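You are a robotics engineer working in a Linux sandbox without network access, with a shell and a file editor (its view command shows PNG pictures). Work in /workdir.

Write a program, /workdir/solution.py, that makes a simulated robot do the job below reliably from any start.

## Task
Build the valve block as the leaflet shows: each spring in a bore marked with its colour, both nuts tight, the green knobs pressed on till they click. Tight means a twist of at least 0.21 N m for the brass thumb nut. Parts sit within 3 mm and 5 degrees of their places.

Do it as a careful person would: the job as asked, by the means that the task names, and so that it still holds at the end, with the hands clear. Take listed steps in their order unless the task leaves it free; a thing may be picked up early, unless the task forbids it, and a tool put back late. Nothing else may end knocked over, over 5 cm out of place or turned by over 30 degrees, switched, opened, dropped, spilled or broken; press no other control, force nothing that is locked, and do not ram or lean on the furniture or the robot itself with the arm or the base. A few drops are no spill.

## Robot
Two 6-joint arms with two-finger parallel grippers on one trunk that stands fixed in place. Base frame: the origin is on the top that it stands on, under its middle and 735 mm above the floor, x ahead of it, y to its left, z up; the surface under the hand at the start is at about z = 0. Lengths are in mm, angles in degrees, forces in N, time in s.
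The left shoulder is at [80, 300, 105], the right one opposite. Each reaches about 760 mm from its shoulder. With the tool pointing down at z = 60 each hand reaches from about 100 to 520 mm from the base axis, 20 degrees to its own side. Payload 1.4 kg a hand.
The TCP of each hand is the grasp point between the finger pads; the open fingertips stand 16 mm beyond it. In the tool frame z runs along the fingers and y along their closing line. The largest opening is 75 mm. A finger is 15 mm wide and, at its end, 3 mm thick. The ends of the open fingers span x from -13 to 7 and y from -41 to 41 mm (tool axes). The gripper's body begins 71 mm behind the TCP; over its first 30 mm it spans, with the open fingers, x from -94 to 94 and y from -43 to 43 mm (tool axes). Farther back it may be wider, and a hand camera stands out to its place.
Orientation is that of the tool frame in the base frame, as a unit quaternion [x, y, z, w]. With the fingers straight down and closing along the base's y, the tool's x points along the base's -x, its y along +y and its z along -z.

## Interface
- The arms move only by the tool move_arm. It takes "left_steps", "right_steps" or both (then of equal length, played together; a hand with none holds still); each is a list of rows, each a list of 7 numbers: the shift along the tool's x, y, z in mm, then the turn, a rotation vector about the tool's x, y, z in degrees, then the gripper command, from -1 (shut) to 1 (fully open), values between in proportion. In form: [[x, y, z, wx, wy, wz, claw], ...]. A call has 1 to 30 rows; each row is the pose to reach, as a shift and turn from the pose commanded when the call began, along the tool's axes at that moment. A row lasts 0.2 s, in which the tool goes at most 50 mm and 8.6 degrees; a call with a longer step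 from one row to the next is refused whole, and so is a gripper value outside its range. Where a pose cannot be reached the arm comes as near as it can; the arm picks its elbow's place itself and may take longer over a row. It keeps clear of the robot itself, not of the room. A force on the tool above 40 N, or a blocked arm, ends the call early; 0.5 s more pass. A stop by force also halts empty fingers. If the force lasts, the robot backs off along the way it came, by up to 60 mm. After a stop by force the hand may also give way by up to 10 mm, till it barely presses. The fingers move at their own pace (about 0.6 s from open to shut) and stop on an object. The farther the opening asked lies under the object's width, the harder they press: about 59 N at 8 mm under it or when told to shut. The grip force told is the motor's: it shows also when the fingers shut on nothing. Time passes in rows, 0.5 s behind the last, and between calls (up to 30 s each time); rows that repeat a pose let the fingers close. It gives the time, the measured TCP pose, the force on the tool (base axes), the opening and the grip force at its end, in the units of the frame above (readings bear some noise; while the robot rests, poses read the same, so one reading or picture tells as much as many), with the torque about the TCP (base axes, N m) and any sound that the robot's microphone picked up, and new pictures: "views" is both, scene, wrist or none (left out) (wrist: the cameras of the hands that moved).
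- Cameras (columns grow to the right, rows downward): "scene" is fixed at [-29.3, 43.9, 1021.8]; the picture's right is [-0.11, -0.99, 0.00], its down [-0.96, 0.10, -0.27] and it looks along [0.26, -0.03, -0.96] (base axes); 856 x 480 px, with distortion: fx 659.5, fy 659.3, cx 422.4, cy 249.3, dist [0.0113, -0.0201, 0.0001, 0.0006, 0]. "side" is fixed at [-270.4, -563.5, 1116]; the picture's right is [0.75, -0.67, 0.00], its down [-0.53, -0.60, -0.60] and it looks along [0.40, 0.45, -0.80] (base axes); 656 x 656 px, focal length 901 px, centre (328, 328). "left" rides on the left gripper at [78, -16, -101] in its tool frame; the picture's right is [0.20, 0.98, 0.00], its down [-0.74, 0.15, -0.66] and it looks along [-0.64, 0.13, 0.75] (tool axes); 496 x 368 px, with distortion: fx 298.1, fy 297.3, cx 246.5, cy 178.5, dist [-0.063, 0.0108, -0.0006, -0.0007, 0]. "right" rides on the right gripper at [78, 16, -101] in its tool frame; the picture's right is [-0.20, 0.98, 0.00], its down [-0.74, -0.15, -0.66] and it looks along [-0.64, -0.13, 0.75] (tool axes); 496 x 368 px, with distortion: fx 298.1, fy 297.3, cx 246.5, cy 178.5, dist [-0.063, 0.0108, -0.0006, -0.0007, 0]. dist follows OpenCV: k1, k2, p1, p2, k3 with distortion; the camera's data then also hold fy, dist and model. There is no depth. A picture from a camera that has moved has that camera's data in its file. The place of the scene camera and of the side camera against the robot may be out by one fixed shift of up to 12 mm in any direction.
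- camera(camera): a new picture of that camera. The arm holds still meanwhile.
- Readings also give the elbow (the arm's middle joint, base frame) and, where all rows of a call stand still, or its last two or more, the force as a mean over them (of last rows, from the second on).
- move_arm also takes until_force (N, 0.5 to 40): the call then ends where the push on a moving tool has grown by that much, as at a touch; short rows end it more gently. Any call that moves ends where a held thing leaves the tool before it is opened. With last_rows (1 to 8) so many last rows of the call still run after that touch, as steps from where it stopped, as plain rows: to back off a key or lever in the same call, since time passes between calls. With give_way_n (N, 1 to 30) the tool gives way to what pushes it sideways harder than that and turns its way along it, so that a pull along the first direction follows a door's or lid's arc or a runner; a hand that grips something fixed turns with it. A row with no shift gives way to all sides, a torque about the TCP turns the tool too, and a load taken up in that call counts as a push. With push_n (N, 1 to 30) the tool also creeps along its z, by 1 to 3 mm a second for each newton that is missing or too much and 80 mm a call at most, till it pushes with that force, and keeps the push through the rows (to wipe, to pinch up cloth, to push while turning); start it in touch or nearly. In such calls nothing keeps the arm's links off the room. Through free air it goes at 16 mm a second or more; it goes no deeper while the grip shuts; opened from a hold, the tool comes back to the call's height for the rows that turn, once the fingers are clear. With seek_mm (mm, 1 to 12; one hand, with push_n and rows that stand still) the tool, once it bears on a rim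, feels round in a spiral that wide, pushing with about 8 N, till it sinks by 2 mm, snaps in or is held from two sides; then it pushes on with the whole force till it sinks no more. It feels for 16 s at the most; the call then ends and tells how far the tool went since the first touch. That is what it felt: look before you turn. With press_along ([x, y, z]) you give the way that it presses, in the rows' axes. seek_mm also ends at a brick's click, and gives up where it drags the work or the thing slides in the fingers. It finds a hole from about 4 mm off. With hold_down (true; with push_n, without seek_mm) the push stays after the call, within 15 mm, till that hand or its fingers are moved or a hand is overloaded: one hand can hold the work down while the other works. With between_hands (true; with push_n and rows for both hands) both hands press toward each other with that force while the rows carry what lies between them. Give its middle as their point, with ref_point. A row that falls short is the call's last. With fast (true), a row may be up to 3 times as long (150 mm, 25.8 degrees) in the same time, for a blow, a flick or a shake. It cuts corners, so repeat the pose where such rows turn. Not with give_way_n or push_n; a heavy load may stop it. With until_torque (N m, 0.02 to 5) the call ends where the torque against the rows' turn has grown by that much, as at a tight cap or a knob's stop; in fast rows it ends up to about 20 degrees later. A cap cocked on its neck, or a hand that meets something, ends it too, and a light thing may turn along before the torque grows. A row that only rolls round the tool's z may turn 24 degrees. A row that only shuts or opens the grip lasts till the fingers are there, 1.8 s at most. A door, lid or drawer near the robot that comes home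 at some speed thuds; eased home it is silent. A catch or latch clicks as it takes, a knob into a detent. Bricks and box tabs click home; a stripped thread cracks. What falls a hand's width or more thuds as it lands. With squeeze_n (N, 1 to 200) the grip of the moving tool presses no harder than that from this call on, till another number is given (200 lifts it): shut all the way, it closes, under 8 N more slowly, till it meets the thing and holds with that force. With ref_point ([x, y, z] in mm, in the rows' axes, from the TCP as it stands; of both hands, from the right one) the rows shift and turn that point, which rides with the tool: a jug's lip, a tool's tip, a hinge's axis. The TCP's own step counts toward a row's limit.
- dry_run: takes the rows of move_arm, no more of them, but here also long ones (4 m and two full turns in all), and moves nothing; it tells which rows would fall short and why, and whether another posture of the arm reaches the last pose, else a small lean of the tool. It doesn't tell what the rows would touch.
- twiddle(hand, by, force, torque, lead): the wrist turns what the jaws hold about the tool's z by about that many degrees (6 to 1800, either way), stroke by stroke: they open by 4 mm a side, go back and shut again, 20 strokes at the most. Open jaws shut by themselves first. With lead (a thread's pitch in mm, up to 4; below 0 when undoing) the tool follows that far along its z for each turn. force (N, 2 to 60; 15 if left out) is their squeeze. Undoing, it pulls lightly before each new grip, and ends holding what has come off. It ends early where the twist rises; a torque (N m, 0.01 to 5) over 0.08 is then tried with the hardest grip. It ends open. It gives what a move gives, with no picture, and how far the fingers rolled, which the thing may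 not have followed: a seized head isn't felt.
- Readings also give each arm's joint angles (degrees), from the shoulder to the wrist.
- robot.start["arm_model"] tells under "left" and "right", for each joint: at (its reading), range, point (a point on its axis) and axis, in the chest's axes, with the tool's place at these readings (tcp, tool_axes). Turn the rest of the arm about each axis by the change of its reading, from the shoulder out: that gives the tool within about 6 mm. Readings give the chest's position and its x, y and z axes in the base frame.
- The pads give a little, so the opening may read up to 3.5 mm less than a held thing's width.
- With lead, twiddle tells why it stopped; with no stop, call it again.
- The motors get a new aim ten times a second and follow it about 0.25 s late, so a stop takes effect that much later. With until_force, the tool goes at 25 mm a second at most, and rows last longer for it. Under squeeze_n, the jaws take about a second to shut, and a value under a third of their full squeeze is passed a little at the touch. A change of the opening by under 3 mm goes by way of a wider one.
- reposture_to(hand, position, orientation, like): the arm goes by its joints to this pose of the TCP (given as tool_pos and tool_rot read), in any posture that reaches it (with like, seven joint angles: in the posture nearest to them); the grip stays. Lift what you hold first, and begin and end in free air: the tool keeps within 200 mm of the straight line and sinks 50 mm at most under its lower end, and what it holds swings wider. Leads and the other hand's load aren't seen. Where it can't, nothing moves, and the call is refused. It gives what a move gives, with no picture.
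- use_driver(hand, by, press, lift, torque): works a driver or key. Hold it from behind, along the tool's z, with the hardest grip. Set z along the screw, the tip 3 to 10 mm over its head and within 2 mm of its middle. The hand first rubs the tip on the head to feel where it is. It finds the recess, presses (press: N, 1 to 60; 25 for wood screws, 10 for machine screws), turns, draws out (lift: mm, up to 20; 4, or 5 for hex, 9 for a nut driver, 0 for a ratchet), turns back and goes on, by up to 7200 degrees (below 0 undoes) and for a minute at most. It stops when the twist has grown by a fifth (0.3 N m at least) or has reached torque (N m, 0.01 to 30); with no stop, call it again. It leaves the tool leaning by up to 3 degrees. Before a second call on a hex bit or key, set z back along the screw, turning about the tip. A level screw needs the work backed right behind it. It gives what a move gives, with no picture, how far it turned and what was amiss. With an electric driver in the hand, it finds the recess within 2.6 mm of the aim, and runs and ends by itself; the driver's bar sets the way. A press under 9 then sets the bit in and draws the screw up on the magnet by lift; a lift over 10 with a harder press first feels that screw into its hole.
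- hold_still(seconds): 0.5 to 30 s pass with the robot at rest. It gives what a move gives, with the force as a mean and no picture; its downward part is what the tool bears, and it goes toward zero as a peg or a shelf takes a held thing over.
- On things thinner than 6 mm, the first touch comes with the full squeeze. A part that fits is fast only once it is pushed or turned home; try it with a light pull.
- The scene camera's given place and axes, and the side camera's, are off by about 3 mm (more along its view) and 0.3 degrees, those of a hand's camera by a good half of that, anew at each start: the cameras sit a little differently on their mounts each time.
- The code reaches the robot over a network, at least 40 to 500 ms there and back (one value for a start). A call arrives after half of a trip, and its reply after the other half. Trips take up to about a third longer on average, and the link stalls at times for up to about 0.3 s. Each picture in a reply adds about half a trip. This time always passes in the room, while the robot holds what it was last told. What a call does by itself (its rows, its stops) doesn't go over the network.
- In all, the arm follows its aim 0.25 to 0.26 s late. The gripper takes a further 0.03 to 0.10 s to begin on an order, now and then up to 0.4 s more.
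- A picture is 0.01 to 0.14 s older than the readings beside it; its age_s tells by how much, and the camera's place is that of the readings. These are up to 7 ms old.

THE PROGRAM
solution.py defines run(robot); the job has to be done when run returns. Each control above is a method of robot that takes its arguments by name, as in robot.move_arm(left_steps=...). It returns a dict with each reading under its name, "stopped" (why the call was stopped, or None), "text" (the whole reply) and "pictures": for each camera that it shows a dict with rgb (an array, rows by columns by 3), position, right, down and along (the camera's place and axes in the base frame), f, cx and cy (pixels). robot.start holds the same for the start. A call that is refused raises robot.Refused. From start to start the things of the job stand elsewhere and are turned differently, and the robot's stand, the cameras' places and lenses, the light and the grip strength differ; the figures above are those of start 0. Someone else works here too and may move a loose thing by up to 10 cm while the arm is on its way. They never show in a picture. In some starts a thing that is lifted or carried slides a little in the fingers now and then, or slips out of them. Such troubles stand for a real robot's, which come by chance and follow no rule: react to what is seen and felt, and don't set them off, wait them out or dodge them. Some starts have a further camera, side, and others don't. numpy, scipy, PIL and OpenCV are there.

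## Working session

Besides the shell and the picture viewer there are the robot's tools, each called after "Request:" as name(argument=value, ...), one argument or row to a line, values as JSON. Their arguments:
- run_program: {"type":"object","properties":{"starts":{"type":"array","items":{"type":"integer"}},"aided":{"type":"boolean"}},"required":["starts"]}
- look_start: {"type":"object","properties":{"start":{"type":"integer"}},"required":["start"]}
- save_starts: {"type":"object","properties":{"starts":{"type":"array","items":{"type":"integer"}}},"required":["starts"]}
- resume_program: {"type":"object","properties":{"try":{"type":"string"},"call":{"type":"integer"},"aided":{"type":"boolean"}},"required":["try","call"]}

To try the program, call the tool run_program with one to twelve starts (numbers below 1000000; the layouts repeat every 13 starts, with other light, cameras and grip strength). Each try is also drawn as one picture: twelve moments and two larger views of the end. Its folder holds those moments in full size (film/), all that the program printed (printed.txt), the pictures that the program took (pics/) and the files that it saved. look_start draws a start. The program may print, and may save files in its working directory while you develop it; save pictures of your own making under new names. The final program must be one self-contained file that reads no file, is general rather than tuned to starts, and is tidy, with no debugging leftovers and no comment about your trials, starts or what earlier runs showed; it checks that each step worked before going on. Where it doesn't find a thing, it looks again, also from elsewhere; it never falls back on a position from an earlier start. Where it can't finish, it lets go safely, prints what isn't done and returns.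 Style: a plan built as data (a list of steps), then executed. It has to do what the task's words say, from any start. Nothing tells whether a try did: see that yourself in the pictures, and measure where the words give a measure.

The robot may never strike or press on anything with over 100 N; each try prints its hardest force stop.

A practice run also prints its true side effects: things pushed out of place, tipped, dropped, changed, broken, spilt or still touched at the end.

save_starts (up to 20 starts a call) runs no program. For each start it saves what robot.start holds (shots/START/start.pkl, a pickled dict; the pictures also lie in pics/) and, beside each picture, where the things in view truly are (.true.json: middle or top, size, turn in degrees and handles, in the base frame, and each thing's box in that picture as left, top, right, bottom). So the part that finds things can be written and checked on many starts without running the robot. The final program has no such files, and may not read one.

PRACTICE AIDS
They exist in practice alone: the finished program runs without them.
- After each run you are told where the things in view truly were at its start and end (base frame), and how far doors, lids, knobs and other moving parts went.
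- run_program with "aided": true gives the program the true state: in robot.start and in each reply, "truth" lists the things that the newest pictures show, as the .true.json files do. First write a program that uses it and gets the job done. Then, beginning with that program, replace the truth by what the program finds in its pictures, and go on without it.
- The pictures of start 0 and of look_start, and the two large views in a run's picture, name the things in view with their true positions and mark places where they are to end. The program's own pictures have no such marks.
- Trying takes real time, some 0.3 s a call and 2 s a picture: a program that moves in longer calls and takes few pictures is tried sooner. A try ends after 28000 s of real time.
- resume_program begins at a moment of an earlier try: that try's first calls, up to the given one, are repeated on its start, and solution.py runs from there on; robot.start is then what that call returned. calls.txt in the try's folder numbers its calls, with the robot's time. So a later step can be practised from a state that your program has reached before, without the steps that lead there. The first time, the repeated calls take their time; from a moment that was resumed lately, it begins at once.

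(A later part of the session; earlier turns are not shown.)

```bash
cd /workdir && cat src/m_job.py
```

```text
# ---------------------------------------------------------------- the job

Step = collections.namedtuple("Step", "action kind x")
ATTEMPTS = 8


def make_plan(colours):
    """The leaflet's order; x is the place along the body."""
    return ([Step("put in", "liner", x) for x in BORES]
            + [Step("put in", colour + " spring", x) for x, colour in zip(BORES, colours)]
            + [Step("put in", "spool", x) for x in BORES]
            + [Step("lay on", "gasket", 0.0), Step("lay on", "cover", 0.0)]
            + [Step("screw on", "nut", x) for x in STUDS]
            + [Step("press on", "knob", x) for x in BORES])


class Job:
    """Carries the plan out, and tries a step again, after a new look at the bench, where it didn't work."""

    def __init__(self, robot):
        self.robot = robot
        self.bench = Bench({hand: Arm(robot, hand) for hand in HANDS})
        self.scout = Scout(self.bench)
        self.handler = Handler(self.scout)
        self.planner = self.handler.planner
        self.actions = {"put in": self.assemble, "lay on": self.assemble, "press on": self.assemble, "screw on": self.screw_on}
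        self.to_do = []

    def execute(self, plan):
        self.to_do = list(plan)
        while self.to_do:
            self.attempt(self.to_do[0])
            self.to_do.pop(0)
            save_state(self)  #dev

    def attempt(self, step):
        look_again = False
        for attempt in range(ATTEMPTS):
            try:
                if attempt:
                    self.free_hands(step.x)
                if look_again:
                    self.scout.survey_again(7.0 * (attempt % 3))
                    report(self)  #dev
                    self.check_seat(KINDS[step.kind], step.x)
                print(step, "call", self.robot.n, "t", self.bench.arms["left"].reply["time"], self.bench.arms["right"].reply["time"])  #dev
                return self.actions[step.action](KINDS[step.kind], step.x)
            except (Trouble, self.robot.Refused) as trouble:
                print("%s the %s: %s" % (step.action, step.kind, trouble))
                look_again = not isinstance(trouble, Hitch)
                note("TROUBLE call %d %s %s: %s" % (self.robot.n, step.kind, step.x, trouble))  #dev
        raise Trouble("could not %s the %s" % (step.action, step.kind))

    def check_seat(self, kind, x):
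        """Takes a missing part for fitted if it shows in its seat."""
        if self.scout.misses(kind) and not self.bench.fitted(kind.name, x):
            part = Part(kind, None)
            part.fit(self.bench.body, x, kind.home)
            self.bench.parts += [part] * self.handler.is_seated(part)

    def assemble(self, kind, x):
        view = None
        if not self.bench.fitted(kind.name, x):
            view = self.handler.fit_in(self.fetch(kind, x), x)
        self.confirm(self.bench.fitted(kind.name, x)[0], view)

    def screw_on(self, kind, x):
        self.assemble(kind, x)
        nut = self.bench.fitted(kind.name, x)[0]
        if self.measure(nut, self.handler.tighten(nut)) > 2.5:
            raise Trouble("the nut binds before it is down")

    def fetch(self, kind, x):
        """Picks up the handiest part of a kind; gives the arm that holds it."""
        needed = sum(step.kind == kind.name for step in self.to_do)
        parts = sorted(self.bench.loose(kind.name), key=lambda part: -part.score)[:needed]
        if not parts:
            raise Trouble("no %s is to be seen" % kind.name)
        if not kind.steps:
            self.uncover(parts[0])
        part = max(parts, key=lambda part: (part.moved, (self.planner.direct(part, x).merit + 0.05) * part.score ** 2))
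        for least_merit in (0.05, 0.02, 0.0, 0.0, 0.0):
            if part.moved:
                self.scout.examine(part)
            pick = self.planner.direct(part, x)
            if pick.merit > least_merit:
                self.handler.pick_up(part, pick)
                pick.arm.heard = ""
                return pick.arm
            self.move_aside(part, x)
        raise Trouble("no hand can bring the %s to its place" % kind.name)

    def uncover(self, plate):
        """Looks closely at a plate, and takes the other plate off it if that lies on top."""
        self.scout.examine(plate)
        for other in self.bench.loose("cover"):
            if other is not plate and distances(other.skin(), plate.solids()).min() < 15:
                self.scout.examine(other)
                if other.lies_on(plate):
                    self.move_aside(other, 0.0)
                    self.scout.examine(other)
                    self.scout.examine(plate)

    def move_aside(self, part, x):
        """Brings a part nearer to being handy: into the open, or upright, or from its head onto its side."""
        relay = self.planner.relay(part, x)
        if relay is None:
            return self.handler.shove(part)
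        pick, place = relay
        note("relay %s %s %s -> %s %s call %d" % (part.kind.name, part.middle, part.pose[:3, 2], place[:3, 3], place[:3, 2], self.robot.n))  #dev
        self.handler.pick_up(part, pick)
        self.handler.set_down(pick.arm, place)

    def measure(self, part, view):
        """How far a fitted part stands proud of its seat, by that picture or else by new ones."""
        if part.kind.name.endswith("spring"):
            view = view or self.scout.close_looks(self.bench.body.pose[:3, 3])[0]
            return 38.0 if self.handler.spring_shows(part, view, LINER_TOP + 2, 4.5) > 0.4 else 0.0
        height = view and self.handler.height_of(part, [view])
        if height is None or height > 2.5:
            height = self.handler.height_of(part, self.scout.close_looks(apply(part.pose, (0, 0, part.kind.height))))
        if height is None:
            part.seat = None
            raise Trouble("the %s is not in its place" % part.kind.name)
        return height

    def confirm(self, part, view):
        height = self.measure(part, view)
        if height > 2.5 and part.kind.name != "nut":
            note("press %s %.1f" % (part.kind.name, height))  #dev
            if self.measure(part, self.handler.press(part, height)) > 2.5:
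                raise Trouble("the %s does not go all the way down" % part.kind.name)

    def free_hands(self, x=None):
        """Sets down what a hand still holds."""
        for arm in self.bench.arms.values():
            if arm.held:
                places = (self.planner.free_place(arm, arm.held, arm.grip, *wish) for wish in ((x,), (None,), (None, 0.0)))
                place = next((place for place in places if place is not None), None)
                if place is None:
                    raise Trouble("there is no place to set the %s down" % arm.held.kind.name)
                self.handler.set_down(arm, place)
            elif arm.opening < arm.width - 3:
                arm.open(arm.width + 8)

    def stand_clear(self):
        for act in [self.free_hands] + [functools.partial(self.scout.park, arm) for arm in self.bench.arms.values()]:
            try:
                act()
            except (Trouble, self.robot.Refused) as trouble:
                print("While standing clear:", trouble)


def run(robot):
    robot = Logged(robot)  #dev
    job = Job(robot)
    try:
        job.scout.survey()
        report(job)  #dev
        job.to_do = make_plan(job.bench.body.colours); save_state(job)  #dev
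        job.execute(make_plan(job.bench.body.colours))
        print("The valve block is built.")
    except (Trouble, robot.Refused) as trouble:
        left = ", ".join("%s the %s" % (step.action, step.kind) for step in job.to_do) or "the whole job"
        print("Stopped: %s. Not done: %s." % (trouble, left))
    job.stand_clear()
    summary(job)  #dev
```

```bash
cd /workdir && cat src/d_arm.py src/i_bench.py
```

```text
# ---------------------------------------------------------------- one arm

FRICTION_BAND = np.radians([0.22, 0.55, 0.48, 0.3, 0.33, 0.35])
JOINT_STIFFNESS = np.array([80.0, 80.0, 80.0, 10.0, 10.0, 10.0]) * 1000


class Trouble(Exception):
    """A step did not work."""


class Hitch(Trouble):
    """A step has to be planned anew, but the bench is as it is known."""


class Arm:
    """Keeps the commanded pose and maps between true poses and what the motors read."""

    def __init__(self, robot, hand):
        self.robot, self.hand, self.other = robot, hand, None
        self.offset, self.stand = np.zeros(6), frame()
        self.first_mount = self.mount = self.find_mount(robot.start)
        self.command = read_pose(robot.start, hand)
        self.lead, self.sag = np.zeros(6), np.zeros(6)
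        self.opening = FULL_OPENING
        self.gain = 1.0
        self.held, self.grip, self.held_width = None, None, 0.0
        self.heard, self.calibrated, self.adrift, self.barred = "", False, False, []
        self.take_readings(robot.start)

    def find_mount(self, reply):
        """The camera's true place in the tool frame, from how the open fingers show in its picture."""
        picture = reply["pictures"][self.hand]
        given = inv(read_pose(reply, self.hand)) @ View(picture).pose
        fit = fit_outline(View(picture, given), lambda eye: finger_outline(reply[self.hand + "_width"], eye), frame(),
                          (3, 3, 3, 0.002, 0.002, 0.002), (10, 7, 4, 2.5, 2))
        return inv(fit.pose) @ given if fit.share > 0.5 else given

    def take_readings(self, reply):
        pose, angles = read_pose(reply, self.hand), read_joints(self.hand, reply[self.hand + "_joint angles"])
        pose[:3, :3] = rot(0.6 * gap(pose, forward(self.hand, angles))[3:]) @ pose[:3, :3]
        q = inverse(self.hand, pose)
        self.read = angles if q is None else angles + wrap(q - angles)
        self.width = reply[self.hand + "_width"]
        self.heard += " " + reply["heard"] if reply.get("heard") else ""
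        self.reply = reply

    @property
    def q(self):
        return self.read + self.offset

    @property
    def pose(self):
        return self.pose_at(self.q)

    def pose_at(self, q):
        return self.stand @ forward(self.hand, q + flex(q))

    def solve(self, F, margin=0.025):
        """True joint angles for a true pose, or None if the joints don't allow it."""
        q = inverse(self.hand, inv(self.stand) @ F)
        return q - flex(q) if q is not None and joint_margin(q - flex(q) - self.offset) > margin else None

    def lifted(self, F, rise):
        """True joint angles for the tool so far above F, leaning outward as little as the wrist needs."""
        axis = unit(np.cross(F[:3, 3] - arm_base(self.hand), UP))
        postures = (self.solve(nudge(F, np.r_[0, 0, rise, lean * axis])) for lean in np.arange(0, 0.6, 0.03))
        return next((q for q in postures if q is not None), None)

    def line(self, goal, step=15.0, start=None):
        """Joint angles along the straight way to a pose."""
        start = self.pose if start is None else start
        d = gap(start, goal)
        n = int(max(norm(d[:3]) / step, norm(d[3:]) / (step * 0.004))) + 1
        path = [self.solve(nudge(start, d * k / n), 0.0) for k in range(1, n + 1)]
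        return None if any(q is None for q in path) else path

    def sweep(self, goal, start=None, pace=1.0):
        """Joint angles along the joints' own way to a posture, eased at both ends."""
        start = self.q if start is None else start
        poses = [forward(self.hand, start + (goal - start) * t) for t in np.linspace(0, 1, 9)]
        steps = np.array([gap(a, b) for a, b in zip(poses, poses[1:])])
        size = 8 / pace * max(np.linalg.norm(steps[:, :3], axis=1).max() / 36, np.linalg.norm(steps[:, 3:], axis=1).max() / 0.105)
        shares = np.ones(int(size) + 1) if size < 1.5 else np.r_[0.5, np.ones(int(size)), 0.5]
        return [start + (goal - start) * t for t in np.cumsum(shares) / shares.sum()]

    def balls(self, width=None, part=None, grip=None):
        """The hand, and the part that it holds or would hold, as balls in the tool frame."""
        part, grip = (self.held, self.grip) if part is None else (part, grip)
        balls = hand_balls(self.hand, max(self.width, self.opening) if width is None else width)
        if part is None:
            return balls
        load = part.balls()
        return np.vstack([balls, np.c_[apply(grip, load[:, :3]), load[:, 3]]])

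    def aim(self, q, push=0.0):
        """What to tell the motors so that the soft, rubbing joints go to q and press down by push."""
        spring = jacobian(self.hand, q)[2] * ((self.held.weight if self.held else 0.0) - push) / JOINT_STIFFNESS
        aim = q - self.offset + self.sag + FRICTION_BAND * self.lead + spring
        return forward(self.hand, np.clip(aim, JOINT_LOW + 0.002, JOINT_HIGH - 0.002))

    def aims(self, path, push):
        out, last = [], self.q
        for q, force in zip(path, np.broadcast_to(push, len(path))):
            self.lead = np.clip(self.lead + (q - last) / 0.002, -1, 1)
            out.append(self.aim(q, force))
            last = q
        return out

    def play(self, poses, look=False, **options):
        """Sends poses as the motors are to read them; gives the last reply."""
        rows, claw = [], 2 * self.opening / FULL_OPENING - 1
        if self.adrift:
            self.regain_command()
        for last, pose in zip([self.command] + poses, poses):
            d = gap(last, pose)
            n = int(max(norm(d[:3]) / 47, norm(d[3:]) / 0.14)) + 1
            rows += [nudge(last, d * k / n) for k in range(1, n + 1)]
        while rows:
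            n = 1
            while n < min(30, len(rows)) and norm(gap(self.command, rows[n])[3:]) < 2.6:
                n += 1
            steps = [inv(self.command) @ pose for pose in rows[:n]]
            steps = [[float(a) for a in (*D[:3, 3], *np.degrees(rot_vec(D[:3, :3])), claw)] for D in steps]
            views = "wrist" if look and n == len(rows) else "none"
            reply = self.robot.move_arm(**{self.hand + "_steps": steps}, views=views, **options)
            self.take_readings(reply)
            self.command = rows[n - 1]
            rows = rows[self.check_move(reply, rows[:n]):]
        return reply

    def check_move(self, reply, rows):
        """Tells how many of the rows are done. An arm that is called blocked, but is at its row and bears no force, goes on."""
        stopped = reply["stopped"] or ("out of reach" if "out of reach" in reply["text"] else "")
        if stopped:
            self.other.adrift = True
            self.regain_command()
        if self.held and (self.width < 0.85 * self.held_width - 2 or "left the tool" in stopped):
            part, self.held = self.held, None
            with contextlib.suppress(Trouble):
                self.open(self.held_width + 9)
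            raise Trouble("the %s slipped out of the %s hand" % (part.kind.name, self.hand))
        if "left the tool" in stopped:
            raise Hitch("the %s hand lost its grip" % self.hand)
        if stopped == "out of reach" or "robot's body" in stopped:
            self.barred.append(self.read)
            raise Hitch("the %s arm was kept from its goal" % self.hand)
        row = re.search(r"row (\d+).*blocked", stopped)
        done = min(int(row[1]), len(rows)) if row else len(rows)
        if stopped and not (row and norm(gap(self.command, rows[done - 1])[:3]) < 12 and norm(reply[self.hand + "_ft_force"]) < 8):
            raise Trouble("the %s arm was %s" % (self.hand, stopped))
        return done

    def regain_command(self):
        """After a stop, which changes both arms' commanded poses, sets this one's to where its tool stands."""
        self.command, self.lead, self.adrift = forward(self.hand, self.read), np.zeros(6), True
        with contextlib.suppress(self.robot.Refused):
            self.take_readings(self.robot.reposture_to(
                hand=self.hand, position=[float(a) for a in self.command[:3, 3]],
                orientation=[float(a) for a in Rotation.from_matrix(self.command[:3, :3]).as_quat()],
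                like=self.reply[self.hand + "_joint angles"]))
            self.adrift = False

    def follow(self, path, push=0.0, look=False, rest=False, **options):
        """Moves along a path of true joint angles. With rest, the motors end without strain; with look, gives the
        picture at the end."""
        if path is None:
            raise Trouble("the %s arm cannot go that way" % self.hand)
        aims = self.aims(path, push)
        if look or rest:
            self.lead = np.zeros(6)
            aims += [aims[-1], self.aim(path[-1])]
        reply = self.play(aims, look, **options)
        return self.view(reply["pictures"][self.hand]) if look else None

    def reach(self, *goals, step=7.0, look=False):
        """Goes straight from goal to goal through free air, and learns from its miss how the joints sag."""
        path, start = [], self.pose
        for goal in goals:
            leg = self.line(goal, step, start)
            if leg is None:
                raise Trouble("the %s arm cannot go that way" % self.hand)
            path, start = path + leg, goal
        view = self.follow(path, look=look, rest=True)
        self.sag = np.clip(self.sag + 0.3 * np.clip(path[-1] - self.q, -0.005, 0.005), -0.008, 0.008)
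        return view

    def settle(self, goal, within):
        """Makes up for the height by which the rubbing joints have missed a pose."""
        for share in (0.3, 0.7):
            miss = gap(self.pose, goal)[2]
            if abs(miss) > within:
                self.follow(self.line(shift(z=share * miss) @ goal, 3.0), rest=True)

    def centre(self, goal, point, lever=0.0, within=0.6):
        """Small turns of the wrist alone bring a point of the tool (and, by that lever, its heading) over its goal."""
        for _ in range(3):
            miss = np.r_[(apply(goal, point) - apply(self.pose, point))[:2], gap(self.pose, goal)[5]]
            if norm(miss * (1, 1, lever)) < within:
                break
            J = jacobian(self.hand, self.q)[:, 3:]
            J[:3] += np.cross(J[3:].T, self.pose[:3, :3] @ point).T
            turn = np.r_[0, 0, 0, np.clip(np.linalg.solve(J[[0, 1, 5]], miss * (1, 1, lever > 0)), -0.02, 0.02)]
            self.follow([self.q + turn], rest=True)

    def rise(self, by, look=False):
        """Lifts the tool straight up."""
        start = self.pose
        path = [self.lifted(start, z) for z in np.linspace(0, by, int(by / 9) + 2)[1:]]
        return self.follow([q for q in path if q is not None] or None, look=look)

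    def twist(self):
        """The clockwise twist that the tool gives, in N m: as the last joint strains, and as the robot reckons it."""
        strain = self.read[5] - inverse(self.hand, self.command)[5]
        return (strain - FRICTION_BAND[5]) * JOINT_STIFFNESS[5] / 1000, self.reply[self.hand + "_torque"][2]

    def grasp(self, squeeze):
        self.opening = 0.0
        self.play([self.command], squeeze_n=float(squeeze))
        self.held_width = self.width

    def open(self, width):
        self.opening = min(width, FULL_OPENING)
        self.play([self.command])

    def look(self):
        reply = self.robot.camera(camera=self.hand)
        return self.view(reply["pictures"][self.hand])

    def view(self, picture):
        view = View(picture, self.pose @ self.mount)
        view.arm, view.read = self, self.read
        view.free = gripper_mask(view, self.mount, self.width)
        if self.held:
            view.hide(apply(self.pose @ self.grip, self.held.balls()[:, :3]))
        self.gain = view.balance(self.gain)
        return view
# ---------------------------------------------------------------- the bench, and ways across it

BENCH = ((-130.0, -900.0), (720.0, 900.0))
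STRANGER_HEIGHT = 55.0
ARM_PLATES = [solid(shift(*arm_base(hand)[:2], 2), 37, 102, 2) for hand in HANDS]


def disc(radius, cell):
    return cv2.getStructuringElement(cv2.MORPH_ELLIPSE, (2 * int(round(radius / cell)) + 1,) * 2)


def from_feet(point):
    return min(norm((point - arm_base(hand))[:2]) for hand in HANDS)


def distance_field(height, cell, levels=66):
    """For each cell and level above a height map, the distance from it."""
    layers = []
    for level in range(levels):
        layers.append(cv2.distanceTransform(((level + 0.5) * cell > height).astype(np.uint8), cv2.DIST_L2, 0).clip(0, 1e3) ** 2)
    field = [functools.reduce(np.minimum, (layers[low] + (level - low) ** 2 for low in range(level + 1))) for level in range(levels)]
    return (np.sqrt(np.dstack(field)) - 0.5) * np.float32(cell)


class Bench:
    """What is known to stand on the bench: the body, the parts, and a height map of everything else."""

    def __init__(self, arms):
        self.arms, self.body, self.parts = arms, None, []
        arms["left"].other, arms["right"].other = arms["right"], arms["left"]
        self.grid = Grid(*BENCH, 5.0)
        self.bare = self.cork = self.height = self.field = None

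    def usable_arms(self):
        return [arm for arm in self.arms.values() if arm.calibrated]

    def loose(self, name=None):
        return [part for part in self.parts if part.seat is None and name in (None, part.kind.name)]

    def fitted(self, name=None, x=None):
        return [part for part in self.parts if part.seat is not None and name in (None, part.kind.name) and x in (None, part.seat[0, 3])]

    def assembly(self, eye, skip=None):
        """The outline of the body and of what shows of the parts in it."""
        outline = body_outline(self.body.colours, bool(self.fitted("gasket")))
        for part in self.fitted():
            name, x = part.kind.name, part.seat[0, 3]
            hidden = self.fitted("knob", x) if name == "spool" else self.fitted("cover") if name == "gasket" else False
            if part is not skip and not hidden and name in ("spool", "gasket", "cover", "knob"):
                outline.join(part.kind.crown(apply(inv(part.seat), eye)), part.seat)
        return outline

    def map_surfaces(self, views):
        """Marks the bench's bare wood, and the cork of the racks and rests on it."""
        wood = (mosaic(views, self.grid, 0.0, "wood")[0] > 0.7).astype(np.uint8)
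        _, labels, stats, _ = cv2.connectedComponentsWithStats(cv2.erode(wood, np.ones((3, 3))), connectivity=4)
        self.bare = (cv2.dilate((labels == 1 + stats[1:, 4].argmax()).astype(np.uint8), np.ones((7, 7))) & wood) > 0
        cork, count = mosaic(views, self.grid, 16.0, "cork")
        cork = cv2.morphologyEx((cork > 0.5 * count + 0.01).astype(np.uint8), cv2.MORPH_CLOSE, disc(10, self.grid.cell))
        self.cork = (cork > 0) & ~self.bare & (cv2.dilate(self.bare.astype(np.uint8), disc(55, self.grid.cell)) > 0)

    def share_round(self, surface, x, y, radius):
        """The share of a circle that lies on that surface."""
        return float(surface[self.grid.index((x, y, 0) + radius * ring(32))].mean())

    def chart(self):
        """Whatever is neither bare wood nor a known thing gets a height: racks are low, small strangers taller,
        and the large ones, leaflets among them, rise from their edge as steeply as a leaflet leans."""
        grid, cork = self.grid, self.cork.copy()
        known = self.from_footprints() < 13
        strange = ~self.bare & ~known & (cv2.dilate(cork.astype(np.uint8), disc(10, grid.cell)) == 0)
        strange = ndimage.binary_opening(strange, np.ones((2, 2))).astype(np.uint8)
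        _, labels, stats, _ = cv2.connectedComponentsWithStats(strange)
        depth = (cv2.distanceTransform(strange, cv2.DIST_L2, 5) - 0.5) * grid.cell
        slope = np.minimum(1.9 * depth + 3, np.where(grid.x[:, None] > 380, 290, 110))
        height = np.where(stats[labels, 4] * grid.cell ** 2 > 200 ** 2, slope, STRANGER_HEIGHT) * strange
        for plate in self.loose("gasket") + self.loose("cover"):
            along, across, _ = np.abs(apply(inv(plate.pose), grid.points(plate.pose[2, 3]))).transpose(2, 0, 1)
            cork &= (along > HALF_LENGTH + 5) | (across > HALF_WIDTH + 5)
            cork &= (along > 58) | (across > 52) | (plate.kind.name == "cover")
        rack = cv2.morphologyEx(cork.astype(np.uint8), cv2.MORPH_OPEN, disc(25, grid.cell))
        cork = cork * np.where(cv2.dilate(rack, disc(15, grid.cell)), RACK_HEIGHT, REST_HEIGHT)
        self.height = np.maximum(height, cork)
        self.field = distance_field(self.height, grid.cell)

    def from_footprints(self):
        """For each cell, how far it is from under the nearest known thing."""
        cells, nearest = self.grid.points(0.0).reshape(-1, 3), np.inf
        for s in MAST[:1] + ARM_PLATES + [s for thing in [self.body] + self.parts for s in thing.solids()]:
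            level = solid(frame(rot_z(math.atan2(s[3], s[0])), s[9:12]), s[12], s[13], 50, s[15])
            nearest = np.minimum(nearest, distances(cells + s[11] * UP, [level, s]))
        return nearest.reshape(self.grid.shape)

    def free_places(self, part):
        """Level poses on bare wood with room all round a part, nearest to the body first."""
        free, skin = self.bare & (self.from_footprints() > 0), part.balls()[:, :3]
        room = cv2.distanceTransform(free.astype(np.uint8), cv2.DIST_L2, 5) * self.grid.cell
        spots = [spot for spot in self.grid.points(0.0)[::4, ::4][room[::4, ::4] > 40] if from_feet(spot) > 130]
        spots.sort(key=lambda spot: norm(spot - self.body.pose[:3, 3]))
        places = [frame(rot_z(yaw), spot) for spot in spots for yaw in ((0.0,) if part.kind.steps else np.arange(6) * math.pi / 6)]
        return [place for place in places if room[self.grid.index(apply(place, skin))].min() > 20]

    def obstacles(self, arm, skip=(), alone=False):
        """Everything solid; with alone, of the other arm only its foot."""
        things = [t for t in [self.body] + self.parts if t is not None and t not in skip and t is not arm.held]
        return np.array(MAST + ARM_PLATES + arm_solids(arm.other.hand, arm.other.q)[:1 if alone else None]
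                        + [s for t in things for s in t.solids()])

    def from_strangers(self, points):
        if self.field is None:
            return points[:, 2] - 80.0
        cells = np.c_[points[:, :2] - self.grid.low, points[:, 2] - self.grid.cell / 2] / self.grid.cell
        above = np.maximum(points[:, 2] - self.field.shape[2] * self.grid.cell, 0)
        return ndimage.map_coordinates(self.field, cells.T, order=1, mode="nearest") + above

    def room(self, arm, q, balls, obstacles):
        """How far the arm at q, with these balls for its hand and load, stays from everything but the bare bench."""
        F, links = arm.pose_at(q), link_balls(arm.hand, q)
        P = np.vstack([apply(F, balls[:, :3]), apply(arm.stand, links[:, :3])])
        radius = np.r_[balls[:, 3], links[:, 3]]
        if not clears_bench(F, balls) or (P[:, 2] - radius).min() < 0.4:
            return -1.0
        return float(min((np.minimum(distances(P, obstacles), self.from_strangers(P)) - radius).min(), self.own_room(arm, q, balls)))

    def own_room(self, arm, q, balls):
        """How far the hand stays from the robot, which goes by its readings, and from where it was stopped before."""
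        read = q - arm.offset
        solids = own_solids(arm.hand, read) + foot_solids(arm.other.hand, arm.other.read)
        room = (distances(apply(forward(arm.hand, read), balls[:, :3]), solids) - balls[:, 3]).min()
        return min([room - 2] + [60 * norm(read - barred) - 4 for barred in arm.barred])

    def way(self, arm, goal, margin=18.0):
        """Joint angles along a free way to the posture goal, or None. It starts and ends straight up and down."""
        balls, obstacles = arm.balls(), self.obstacles(arm)

        def room(q):
            return min(self.room(arm, q, balls, obstacles), (apply(arm.pose_at(q), balls[:, :3])[:, 2] - balls[:, 3]).min() - 25)

        def climb(q):
            rungs, F = [q], arm.pose_at(q)
            while room(rungs[-1]) < margin and len(rungs) < 7:
                higher = arm.lifted(F, 15.0 * len(rungs))
                if higher is None or room(higher) < room(rungs[-1]) - 3:
                    break
                rungs.append(higher)
            return rungs

        def free(a, b):
            return all(room(q) >= min(margin, *[end - 2 + 0.15 * norm(gap(arm.pose_at(q), F) * (1, 1, 1, 80, 80, 80)) for end, F in ends])
                       for q in arm.sweep(b, a, 0.5))

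        def raised(q, by):
            tucked = np.r_[q[0], np.radians([-30, 20, 84]), q[4:]]
            q = q + by * np.radians([0, -10, -6, 0, 0, 0]) if by < 3 else tucked
            return np.clip(q, JOINT_LOW + arm.offset + 0.04, JOINT_HIGH + arm.offset - 0.04)

        up, down = climb(arm.q), climb(goal)
        a, b = up[-1], down[-1]
        ends = [(room(q), arm.pose_at(q)) for q in (a, b)]
        routes = [[]] + [vias for by in (0.3, 0.6, 1, 2) for vias in ([raised((a + b) / 2, by)], [raised(a, by), raised(b, by)])]
        routes.append([raised(a, 1), raised(a, 3), raised(b, 3), raised(b, 1)])
        chance = np.random.default_rng(0)
        for k in range(200):
            pair = [raised(q + chance.normal(0, (0.25, 0.2, 0.2, 0.2, 0.3, 0.7)), chance.uniform(0, 3.5)) for q in (a, b)]
            routes.append([pair[:1], pair[1:], pair][k % 3])
        for vias in routes:
            stops = [a] + vias + [b]
            if all(room(q) > margin for q in vias) and all(map(free, stops, stops[1:])):
                return up[1:] + [q for p, r in zip(stops, stops[1:]) for q in arm.sweep(r, p)] + down[::-1]
        return None

    def viewpoints(self, arm, target, reach, pitches, margin=25.0, ahead=80.0):
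        """Free postures from which the hand's camera sees target from that far, a little ahead of the fingers; each
        with how far its line of sight stays from other things."""
        balls, obstacles, found = arm.balls(), self.obstacles(arm, alone=True), []
        others, eye = [s for s in obstacles if distances(target[None], [s])[0] > 3], arm.mount[:3, 3]
        for pitch, yaw in itertools.product(np.radians(pitches), np.radians(np.arange(0, 360, 15))):
            F = tool_down((0, 0, 0), yaw, pitch)
            F[:3, 3] = target - apply(F, eye + reach * unit(ahead * UP - eye))
            q = arm.solve(F, 0.05)
            if q is not None and self.room(arm, q, balls, obstacles) > margin:
                sight = target + np.outer(np.arange(33, reach, 12), unit(apply(F, eye) - target))
                if distances(sight[1:], obstacles).min() > 3:
                    found.append((q, float(distances(sight, others).min())))
        return found
```

```bash
cd /workdir && cat exp/e23.py; cat exp/dev.py; cat ed.py; cat build.py; grep -n "def slide" -A48 old/src_029b/k_plan.py; grep -n "def drag" -A30 old/src_029b/l_handle.py; grep -n DRAG old/src_029b/*
```

```text
def run(robot):
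    robot=Logged(robot); path,n=find_state(robot,'029_start73'); job=load_state(robot,path,n)
    b,H,sc=job.bench,job.handler,job.scout
    for name in ('knob','nut'):
        cands=[(min(norm(p.middle[:2]-o.middle[:2]) for o in b.parts if o is not p),p) for p in b.loose(name) if p.score>.7 and 220<from_feet(p.middle)<420]
        part=max(cands,key=lambda c:c[0])[1]; arm=min(b.usable_arms(),key=lambda a:norm(arm_base(a.hand)-part.middle))
        sc.examine(part); sign=1
        for tag,pitch,roll,width,off,push in (('A',0,0,0,0,1.5),('B',0,22,0,0,1.5),('B-',0,22,0,-5,1.5),('C',0,22,24,0,1.5),('D',-25,0,0,0,1.5),('D-',-25,0,0,-5,1.5),('A4',0,0,0,0,4.),('D+',-25,0,0,4,1.5)):
          try:
            balls=hand_balls(arm.hand,width); obs=b.obstacles(arm,[part],alone=True); best=(-9,)
            for yaw in YAWS:
                R=tool_down((0,0,0),yaw,np.radians(pitch))[:3,:3]@rot_x(np.radians(roll))
                d=-unit(R[:,2]*(1,1,0)) if pitch or roll else R[:,0]
                tips=np.array([(x,s*(width/2+y),16) for x in (6,-7) for s in (1,-1) for y in (0,3)],float)
                if width: tips=tips[tips[:,1]*R[2,1]>0]
                c=np.average(tips,0,np.exp(-3*tips@R[2]))
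                top=apply(part.pose,(0,0,part.kind.height))+off*d
                tool=frame(R,top-R@c); Q=[arm.solve(shift(*by)@tool,.06) for by in (0*UP,20*d,20*UP)]
                if all(q is not None for q in Q):
                    m=min(min(b.room(arm,q,balls,obs) for q in Q),10)+(d@unit((part.middle-arm_base(arm.hand))*(1,1,0)))*3*sign
                    if m>best[0]: best=(m,tool,d)
            m,tool,d=best; arm.opening=float(width); sign=-sign
            pose=H.sight(part,sc.go(arm,arm.solve(shift(z=18)@tool),look=True))
            if pose is not None: tool=shift(*(pose-part.pose)[:2,3])@tool; part.pose=pose
            arm.reach(shift(z=4)@tool,step=4.); arm.settle(shift(z=4)@tool,1.5); arm.centre(shift(z=4)@tool,PINCH)
            arm.follow(arm.line(tool,2.),push=push); g0=gap(tool,arm.pose)[:3]; f0=arm.reply[arm.hand+'_ft_force']
            arm.follow(arm.line(shift(*10*d)@tool,2.),push=push); arm.look(); g1=gap(tool,arm.pose)[:3]
            arm.follow(arm.line(shift(*20*d)@tool,2.),push=push); arm.look(); g2=gap(tool,arm.pose)[:3]
            v=arm.rise(20,look=True); before=part.pose
            fits=[]
            for k in (0,10,20):
                part.pose=shift(*k*d)@before; p=H.sight(part,v)
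                if p is not None: fits.append(p)
            part.pose=fits[0] if fits else before
            if not fits: sc.examine(part,40.)
            builtins.print(name,tag,'call',robot.n,'touch %.1f %.1f'%(g0@d,g0[2]),'f',f0[2],'mid %.1f %.1f'%(g1@d,g1[2]),'end %.1f %.1f'%(g2@d,g2[2]),'MOVED',[round(float((p-before)[:3,3]@d),1) for p in fits or [part.pose]])
          except Exception as e: builtins.print(tag,'ERR',e)
import pickle, traceback, zlib, time as _time
np.set_printoptions(precision=2,suppress=True,linewidth=200)
import builtins, sys as _sys
DEV=open('dev.txt','w') if _sys.argv[0:1]!=['-c'] and __name__!='lib' else None
def print(*a,**k):
    builtins.print(*a,**k,**({'file':DEV,'flush':True} if DEV else {}))
NOTES=[]; STATES=[]; T0=_time.time()
def note(s): NOTES.append(s); print('##',s)
class Logged:
    def __init__(self,robot):
        self.robot=robot; self.start=robot.start; self.Refused=robot.Refused; self.n=0
        self.f=open('log.pkl','wb'); self.put('start',{},robot.start)
    def put(self,name,kw,r):
        pickle.dump((name,kw,dict(r,wall=_time.time()-T0,cpu=_time.process_time())),self.f); self.f.flush()
    def __getattr__(self,name):
        fn=getattr(self.robot,name)
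        def call(**kw):
            try: r=fn(**kw)
            except self.Refused as e:
                note('REFUSED %s %s'%(name,e)); raise
            self.n+=1; self.put(name,kw,r)
            if r.get('heard') and 'snap' not in r['heard']: note('heard %s call %d'%(r['heard'],self.n))
            if r.get('stopped'): note('stopped %s call %d'%(r['stopped'],self.n))
            return r
        return call
def report(job):
    b=job.bench; print('body',b.body.pose[:3,3],round(np.degrees(yaw_of(b.body.pose)),2),b.body.colours,'call',job.robot.n)
    for a in b.arms.values(): print(' ',a.hand,a.calibrated,np.degrees(a.offset),a.stand[:3,3],np.degrees(rot_vec(a.stand[:3,:3])))
    for k in KINDS: print(' ',k,' '.join('(%.0f,%.0f,%.0f %.2f%s%s)'%(*p.pose[:3,3],p.score,' M'*p.moved,' L'*(not p.upright)) for p in b.loose(k)))
    cnt={k:len(b.loose(k))+len(b.fitted(k)) for k in KINDS}; note('stock '+' '.join(str(v) for v in cnt.values()))
def save_state(job):
    b=job.bench
    arms={h:{k:copy.deepcopy(v) for k,v in a.__dict__.items() if k not in('robot','reply','held','other')} for h,a in b.arms.items()}
    STATES.append(dict(n=job.robot.n,arms=arms,body=(b.body.pose,b.body.colours),parts=[(p.kind.name,p.pose,p.score,p.seat) for p in b.parts],moved=[p.moved for p in b.parts],cork=b.cork,
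        bare=b.bare,height=b.height.astype(np.float16),to_do=[tuple(s) for s in job.to_do]))
    pickle.dump(STATES,open('states.pkl','wb'))
def load_state(robot,path,n):
    st=[s for s in pickle.load(open(path,'rb')) if s['n']<=n][-1]; arms={}
    for h,d in st['arms'].items():
        a=Arm.__new__(Arm); a.adrift=False; a.barred=[]; a.held_width=0; a.__dict__.update(d); a.robot=robot; a.held=None; arms[h]=a
        if robot is not None: a.take_readings(robot.start)
    b=Bench(arms); b.body=Body(*st['body']); b.bare=st['bare']; b.height=st['height'].astype(float)
    b.field=distance_field(b.height,5.)
    for name,P,score,seat in st['parts']: b.parts.append(Part(KINDS[name],P,score)); b.parts[-1].seat=seat
    b.cork=st.get('cork',np.zeros_like(b.bare))
    for p,m in zip(b.parts,st.get('moved',())): p.moved=m
    job=Job.__new__(Job); job.robot=robot; job.bench=b; job.scout=Scout(b); job.handler=Handler(job.scout); job.planner=job.handler.planner
    job.actions={"put in": job.assemble, "lay on": job.assemble, "press on": job.assemble, "screw on": job.screw_on}
    job.to_do=[Step(*s) for s in st['to_do']]
    if robot is not None: robot.n=st['n']
    return job
def summary(job):
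    builtins.print('left',len(job.to_do),'calls',job.robot.n,'wall %.0f cpu %.0f'%(_time.time()-T0,_time.process_time())); builtins.print('\n'.join(n[:100] for n in [n for n in NOTES if n.startswith('TROUBLE')][-4:]))
def find_state(robot,pattern):
    import glob
    q={h:read_joints(h,robot.start[h+'_joint angles']) for h in HANDS}
    d,path,n=min((sum(norm(st['arms'][h]['read']-q[h]) for h in HANDS),p,st['n']) for p in glob.glob('/workdir/runs/%s/states.pkl'%pattern) for st in pickle.load(open(p,'rb')))
    print('state',path,n,d); return path,n
def sub(f,a,b,n=1):
    import glob
    f=glob.glob('src/%s*.py'%f)[0] if len(f)==1 else f
    s=open(f).read(); assert a in s,(f,a); open(f,'w').write(s.replace(a,b,n))
def cut(f,a,b,new):
    import glob
    f=glob.glob('src/%s*.py'%f)[0] if len(f)==1 else f
    s=open(f).read(); i=s.index(a); j=s.index(b,i) if b else len(s); open(f,'w').write(s[:i]+new+s[j:])
import sys,glob
# usage: build.py [--final] [extra files]  -> solution.py (dev build includes exp/dev.py); lib.py for offline use
mods=sorted(glob.glob('src/*.py')); args=sys.argv[1:]
cat=lambda fs:''.join(open(m).read().rstrip('\n')+'\n\n\n' for m in fs).rstrip('\n')+'\n'
open('lib.py','w').write(cat(mods+['exp/dev.py']))
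if args[:1]==['--final']:
    txt=''.join(l for l in cat(mods).splitlines(True) if not l.rstrip().endswith('#dev'))
else: txt=cat(mods+['exp/dev.py']+args)
open('solution.py','w').write(txt)
177:    def slide(self, part):
178-        """The shift that takes a part from a cramped place farthest into the open without its meeting anything."""
179-        arm, skin = self.bench.usable_arms()[0], part.skin()
180-        obstacles = self.bench.obstacles(arm, [part], alone=True)
181-        skin[:, 2] = np.maximum(skin[:, 2], 3.0)
182-
183-        def room(way):
184-            return float(np.minimum(distances(skin + way, obstacles), self.bench.from_strangers(skin + way)).min())
185-
186-        ways = [far * way for far in (30, 50) for way in ring(24)
187-                if all(room(step * way) > min(room(0.0), 5) - 1 for step in range(5, far + 10, 5))]
188-        return max(ways, key=lambda way: min(room(way) + 10, from_feet(part.middle + way) - 85), default=None)
189-
190-    def touch(self, part, way):
191-        """The arm and the tool's pose with the most room to rest shut fingertips on a part and to take it that way."""
192-        best, top = (-3.0, None, None), part.middle * (1, 1, 0) + part.skin()[:, 2].max() * UP
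193-        for arm in self.bench.usable_arms():
194-            obstacles, balls = near_solids(self.bench.obstacles(arm, [part], alone=True), top, 500), hand_balls(arm.hand, 0.0)
195-            for pitch, roll, yaw in itertools.product(np.radians([0, -16, 16, -32, 32]), np.radians([0, 22, -22]), YAWS):
196-                R = tool_down(top, yaw, pitch)[:3, :3] @ rot_x(roll)
197-                corner = np.average(TIP_CORNERS, 0, np.exp(-TIP_CORNERS @ R[2]))
198-                tool = frame(R, top - R @ corner)
199-                postures = [arm.solve(shift(*by) @ tool, 0.04) for by in (-2 * UP, way, way / 5 + 14 * UP)]
200-                if all(q is not None for q in postures):
201-                    room = min(self.bench.room(arm, q, balls, obstacles) for q in postures)
202-                    merit = min(room, 14) - 3 * (abs(pitch) + abs(roll))
203-                    best = (merit, arm, tool) if merit > best[0] else best
204-        return best[1:]
205-
206-    def swing(self, nut):
207-        """The arm and grip that turn a nut farthest in one stroke, and the headings of that stroke, clockwise."""
208-        best, axis = (0.0, None, None, None), self.bench.body.pose @ shift(nut.seat[0, 3], 0, NUT_HOLD)
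209-        for pitch, arm in itertools.product(PITCHES[:5], self.bench.usable_arms()):
210-            grip = grip_of(nut.kind.tips, pitch)
211-            free = self.stances(arm, nut, grip, turns_of(nut.kind, axis), (-1, 22), NUT_GAPE) > 0
212-            runs, count = ndimage.label(np.tile(free, 2))
213-            for run in (np.flatnonzero(runs == k + 1) for k in range(count)):
214-                if len(run) > 4 and len(run) * (1 - 1.5 * abs(pitch)) > best[0]:
215-                    ends = YAWS[0] + (YAWS[1] - YAWS[0]) * run[[-1, 0]] + (-0.04, 0.04)
216-                    best = (len(run) * (1 - 1.5 * abs(pitch)), arm, grip, np.linspace(*ends, int(1.4 * len(run))))
217-        if not best[0]:
218-            raise Trouble("no hand can turn the nut")
219-        return best[1:]
143:    def drag(self, part):
144-        """Slides a part that no grip can get at into the open, under a light push of the shut fingertips."""
145-        self.scout.examine(part)
146-        way = self.planner.slide(part)
147-        arm, tool = (None, None) if way is None else self.planner.touch(part, way)
148-        if arm is None:
149-            raise Trouble("no hand can get at the %s" % part.kind.name)
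150-        note("drag %s %s by %s %s tool z %s call %d" % (part.kind.name, part.pose[:3, 3], way, arm.hand, tool[:3, 2], arm.robot.n))  #dev
151-        over, arm.opening = shift(*way / 5 + 14 * UP), 0.0
152-        view = self.scout.go(arm, arm.solve(over @ tool), look=True)
153-        pose = self.sight(part, view)
154-        tool = tool if pose is None else shift(*(pose - part.pose)[:2, 3]) @ tool
155-        arm.reach(shift(z=4) @ tool, step=4.0)
156-        arm.follow(arm.line(tool, 2.0), push=DRAG_PUSH)
157-        print("  touch", gap(tool, arm.pose)[:3], arm.reply[arm.hand + "_ft_force"])  #dev
158-        arm.follow(arm.line(shift(*way) @ tool, 3.0), push=DRAG_PUSH)
159-        print("  dragged", gap(tool, arm.pose)[:3], arm.reply[arm.hand + "_ft_force"])  #dev
160-        part.pose, part.moved = shift(*gap(tool, arm.pose)[:2]) @ (part.pose if pose is None else pose), True
161-        arm.rise(25)
162-        self.scout.examine(part, 60.0)
163-
164-    # ------------------------------------------------------------ fitting
165-
166-    def fit_in(self, arm, x):
167-        """Brings the held part over its seat, feels it in, lets go, and gives the picture from above."""
168-        part, kind = arm.held, arm.held.kind
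169-        merit, seat = self.planner.best_seat(arm, part, arm.grip, x)
170-        if not merit:
171-            raise Trouble("the %s cannot be fitted as it is held" % kind.name)
172-        aside = shift(y=0.0 if kind.steps else self.side_step(arm, seat))
173-        over = self.bench.body.pose @ seat @ aside @ shift(z=kind.mouth + 14) @ inv(arm.grip)
old/src_029b/l_handle.py:7:DRAG_PUSH = 3.5
old/src_029b/l_handle.py:156:        arm.follow(arm.line(tool, 2.0), push=DRAG_PUSH)
old/src_029b/l_handle.py:158:        arm.follow(arm.line(shift(*way) @ tool, 3.0), push=DRAG_PUSH)
```

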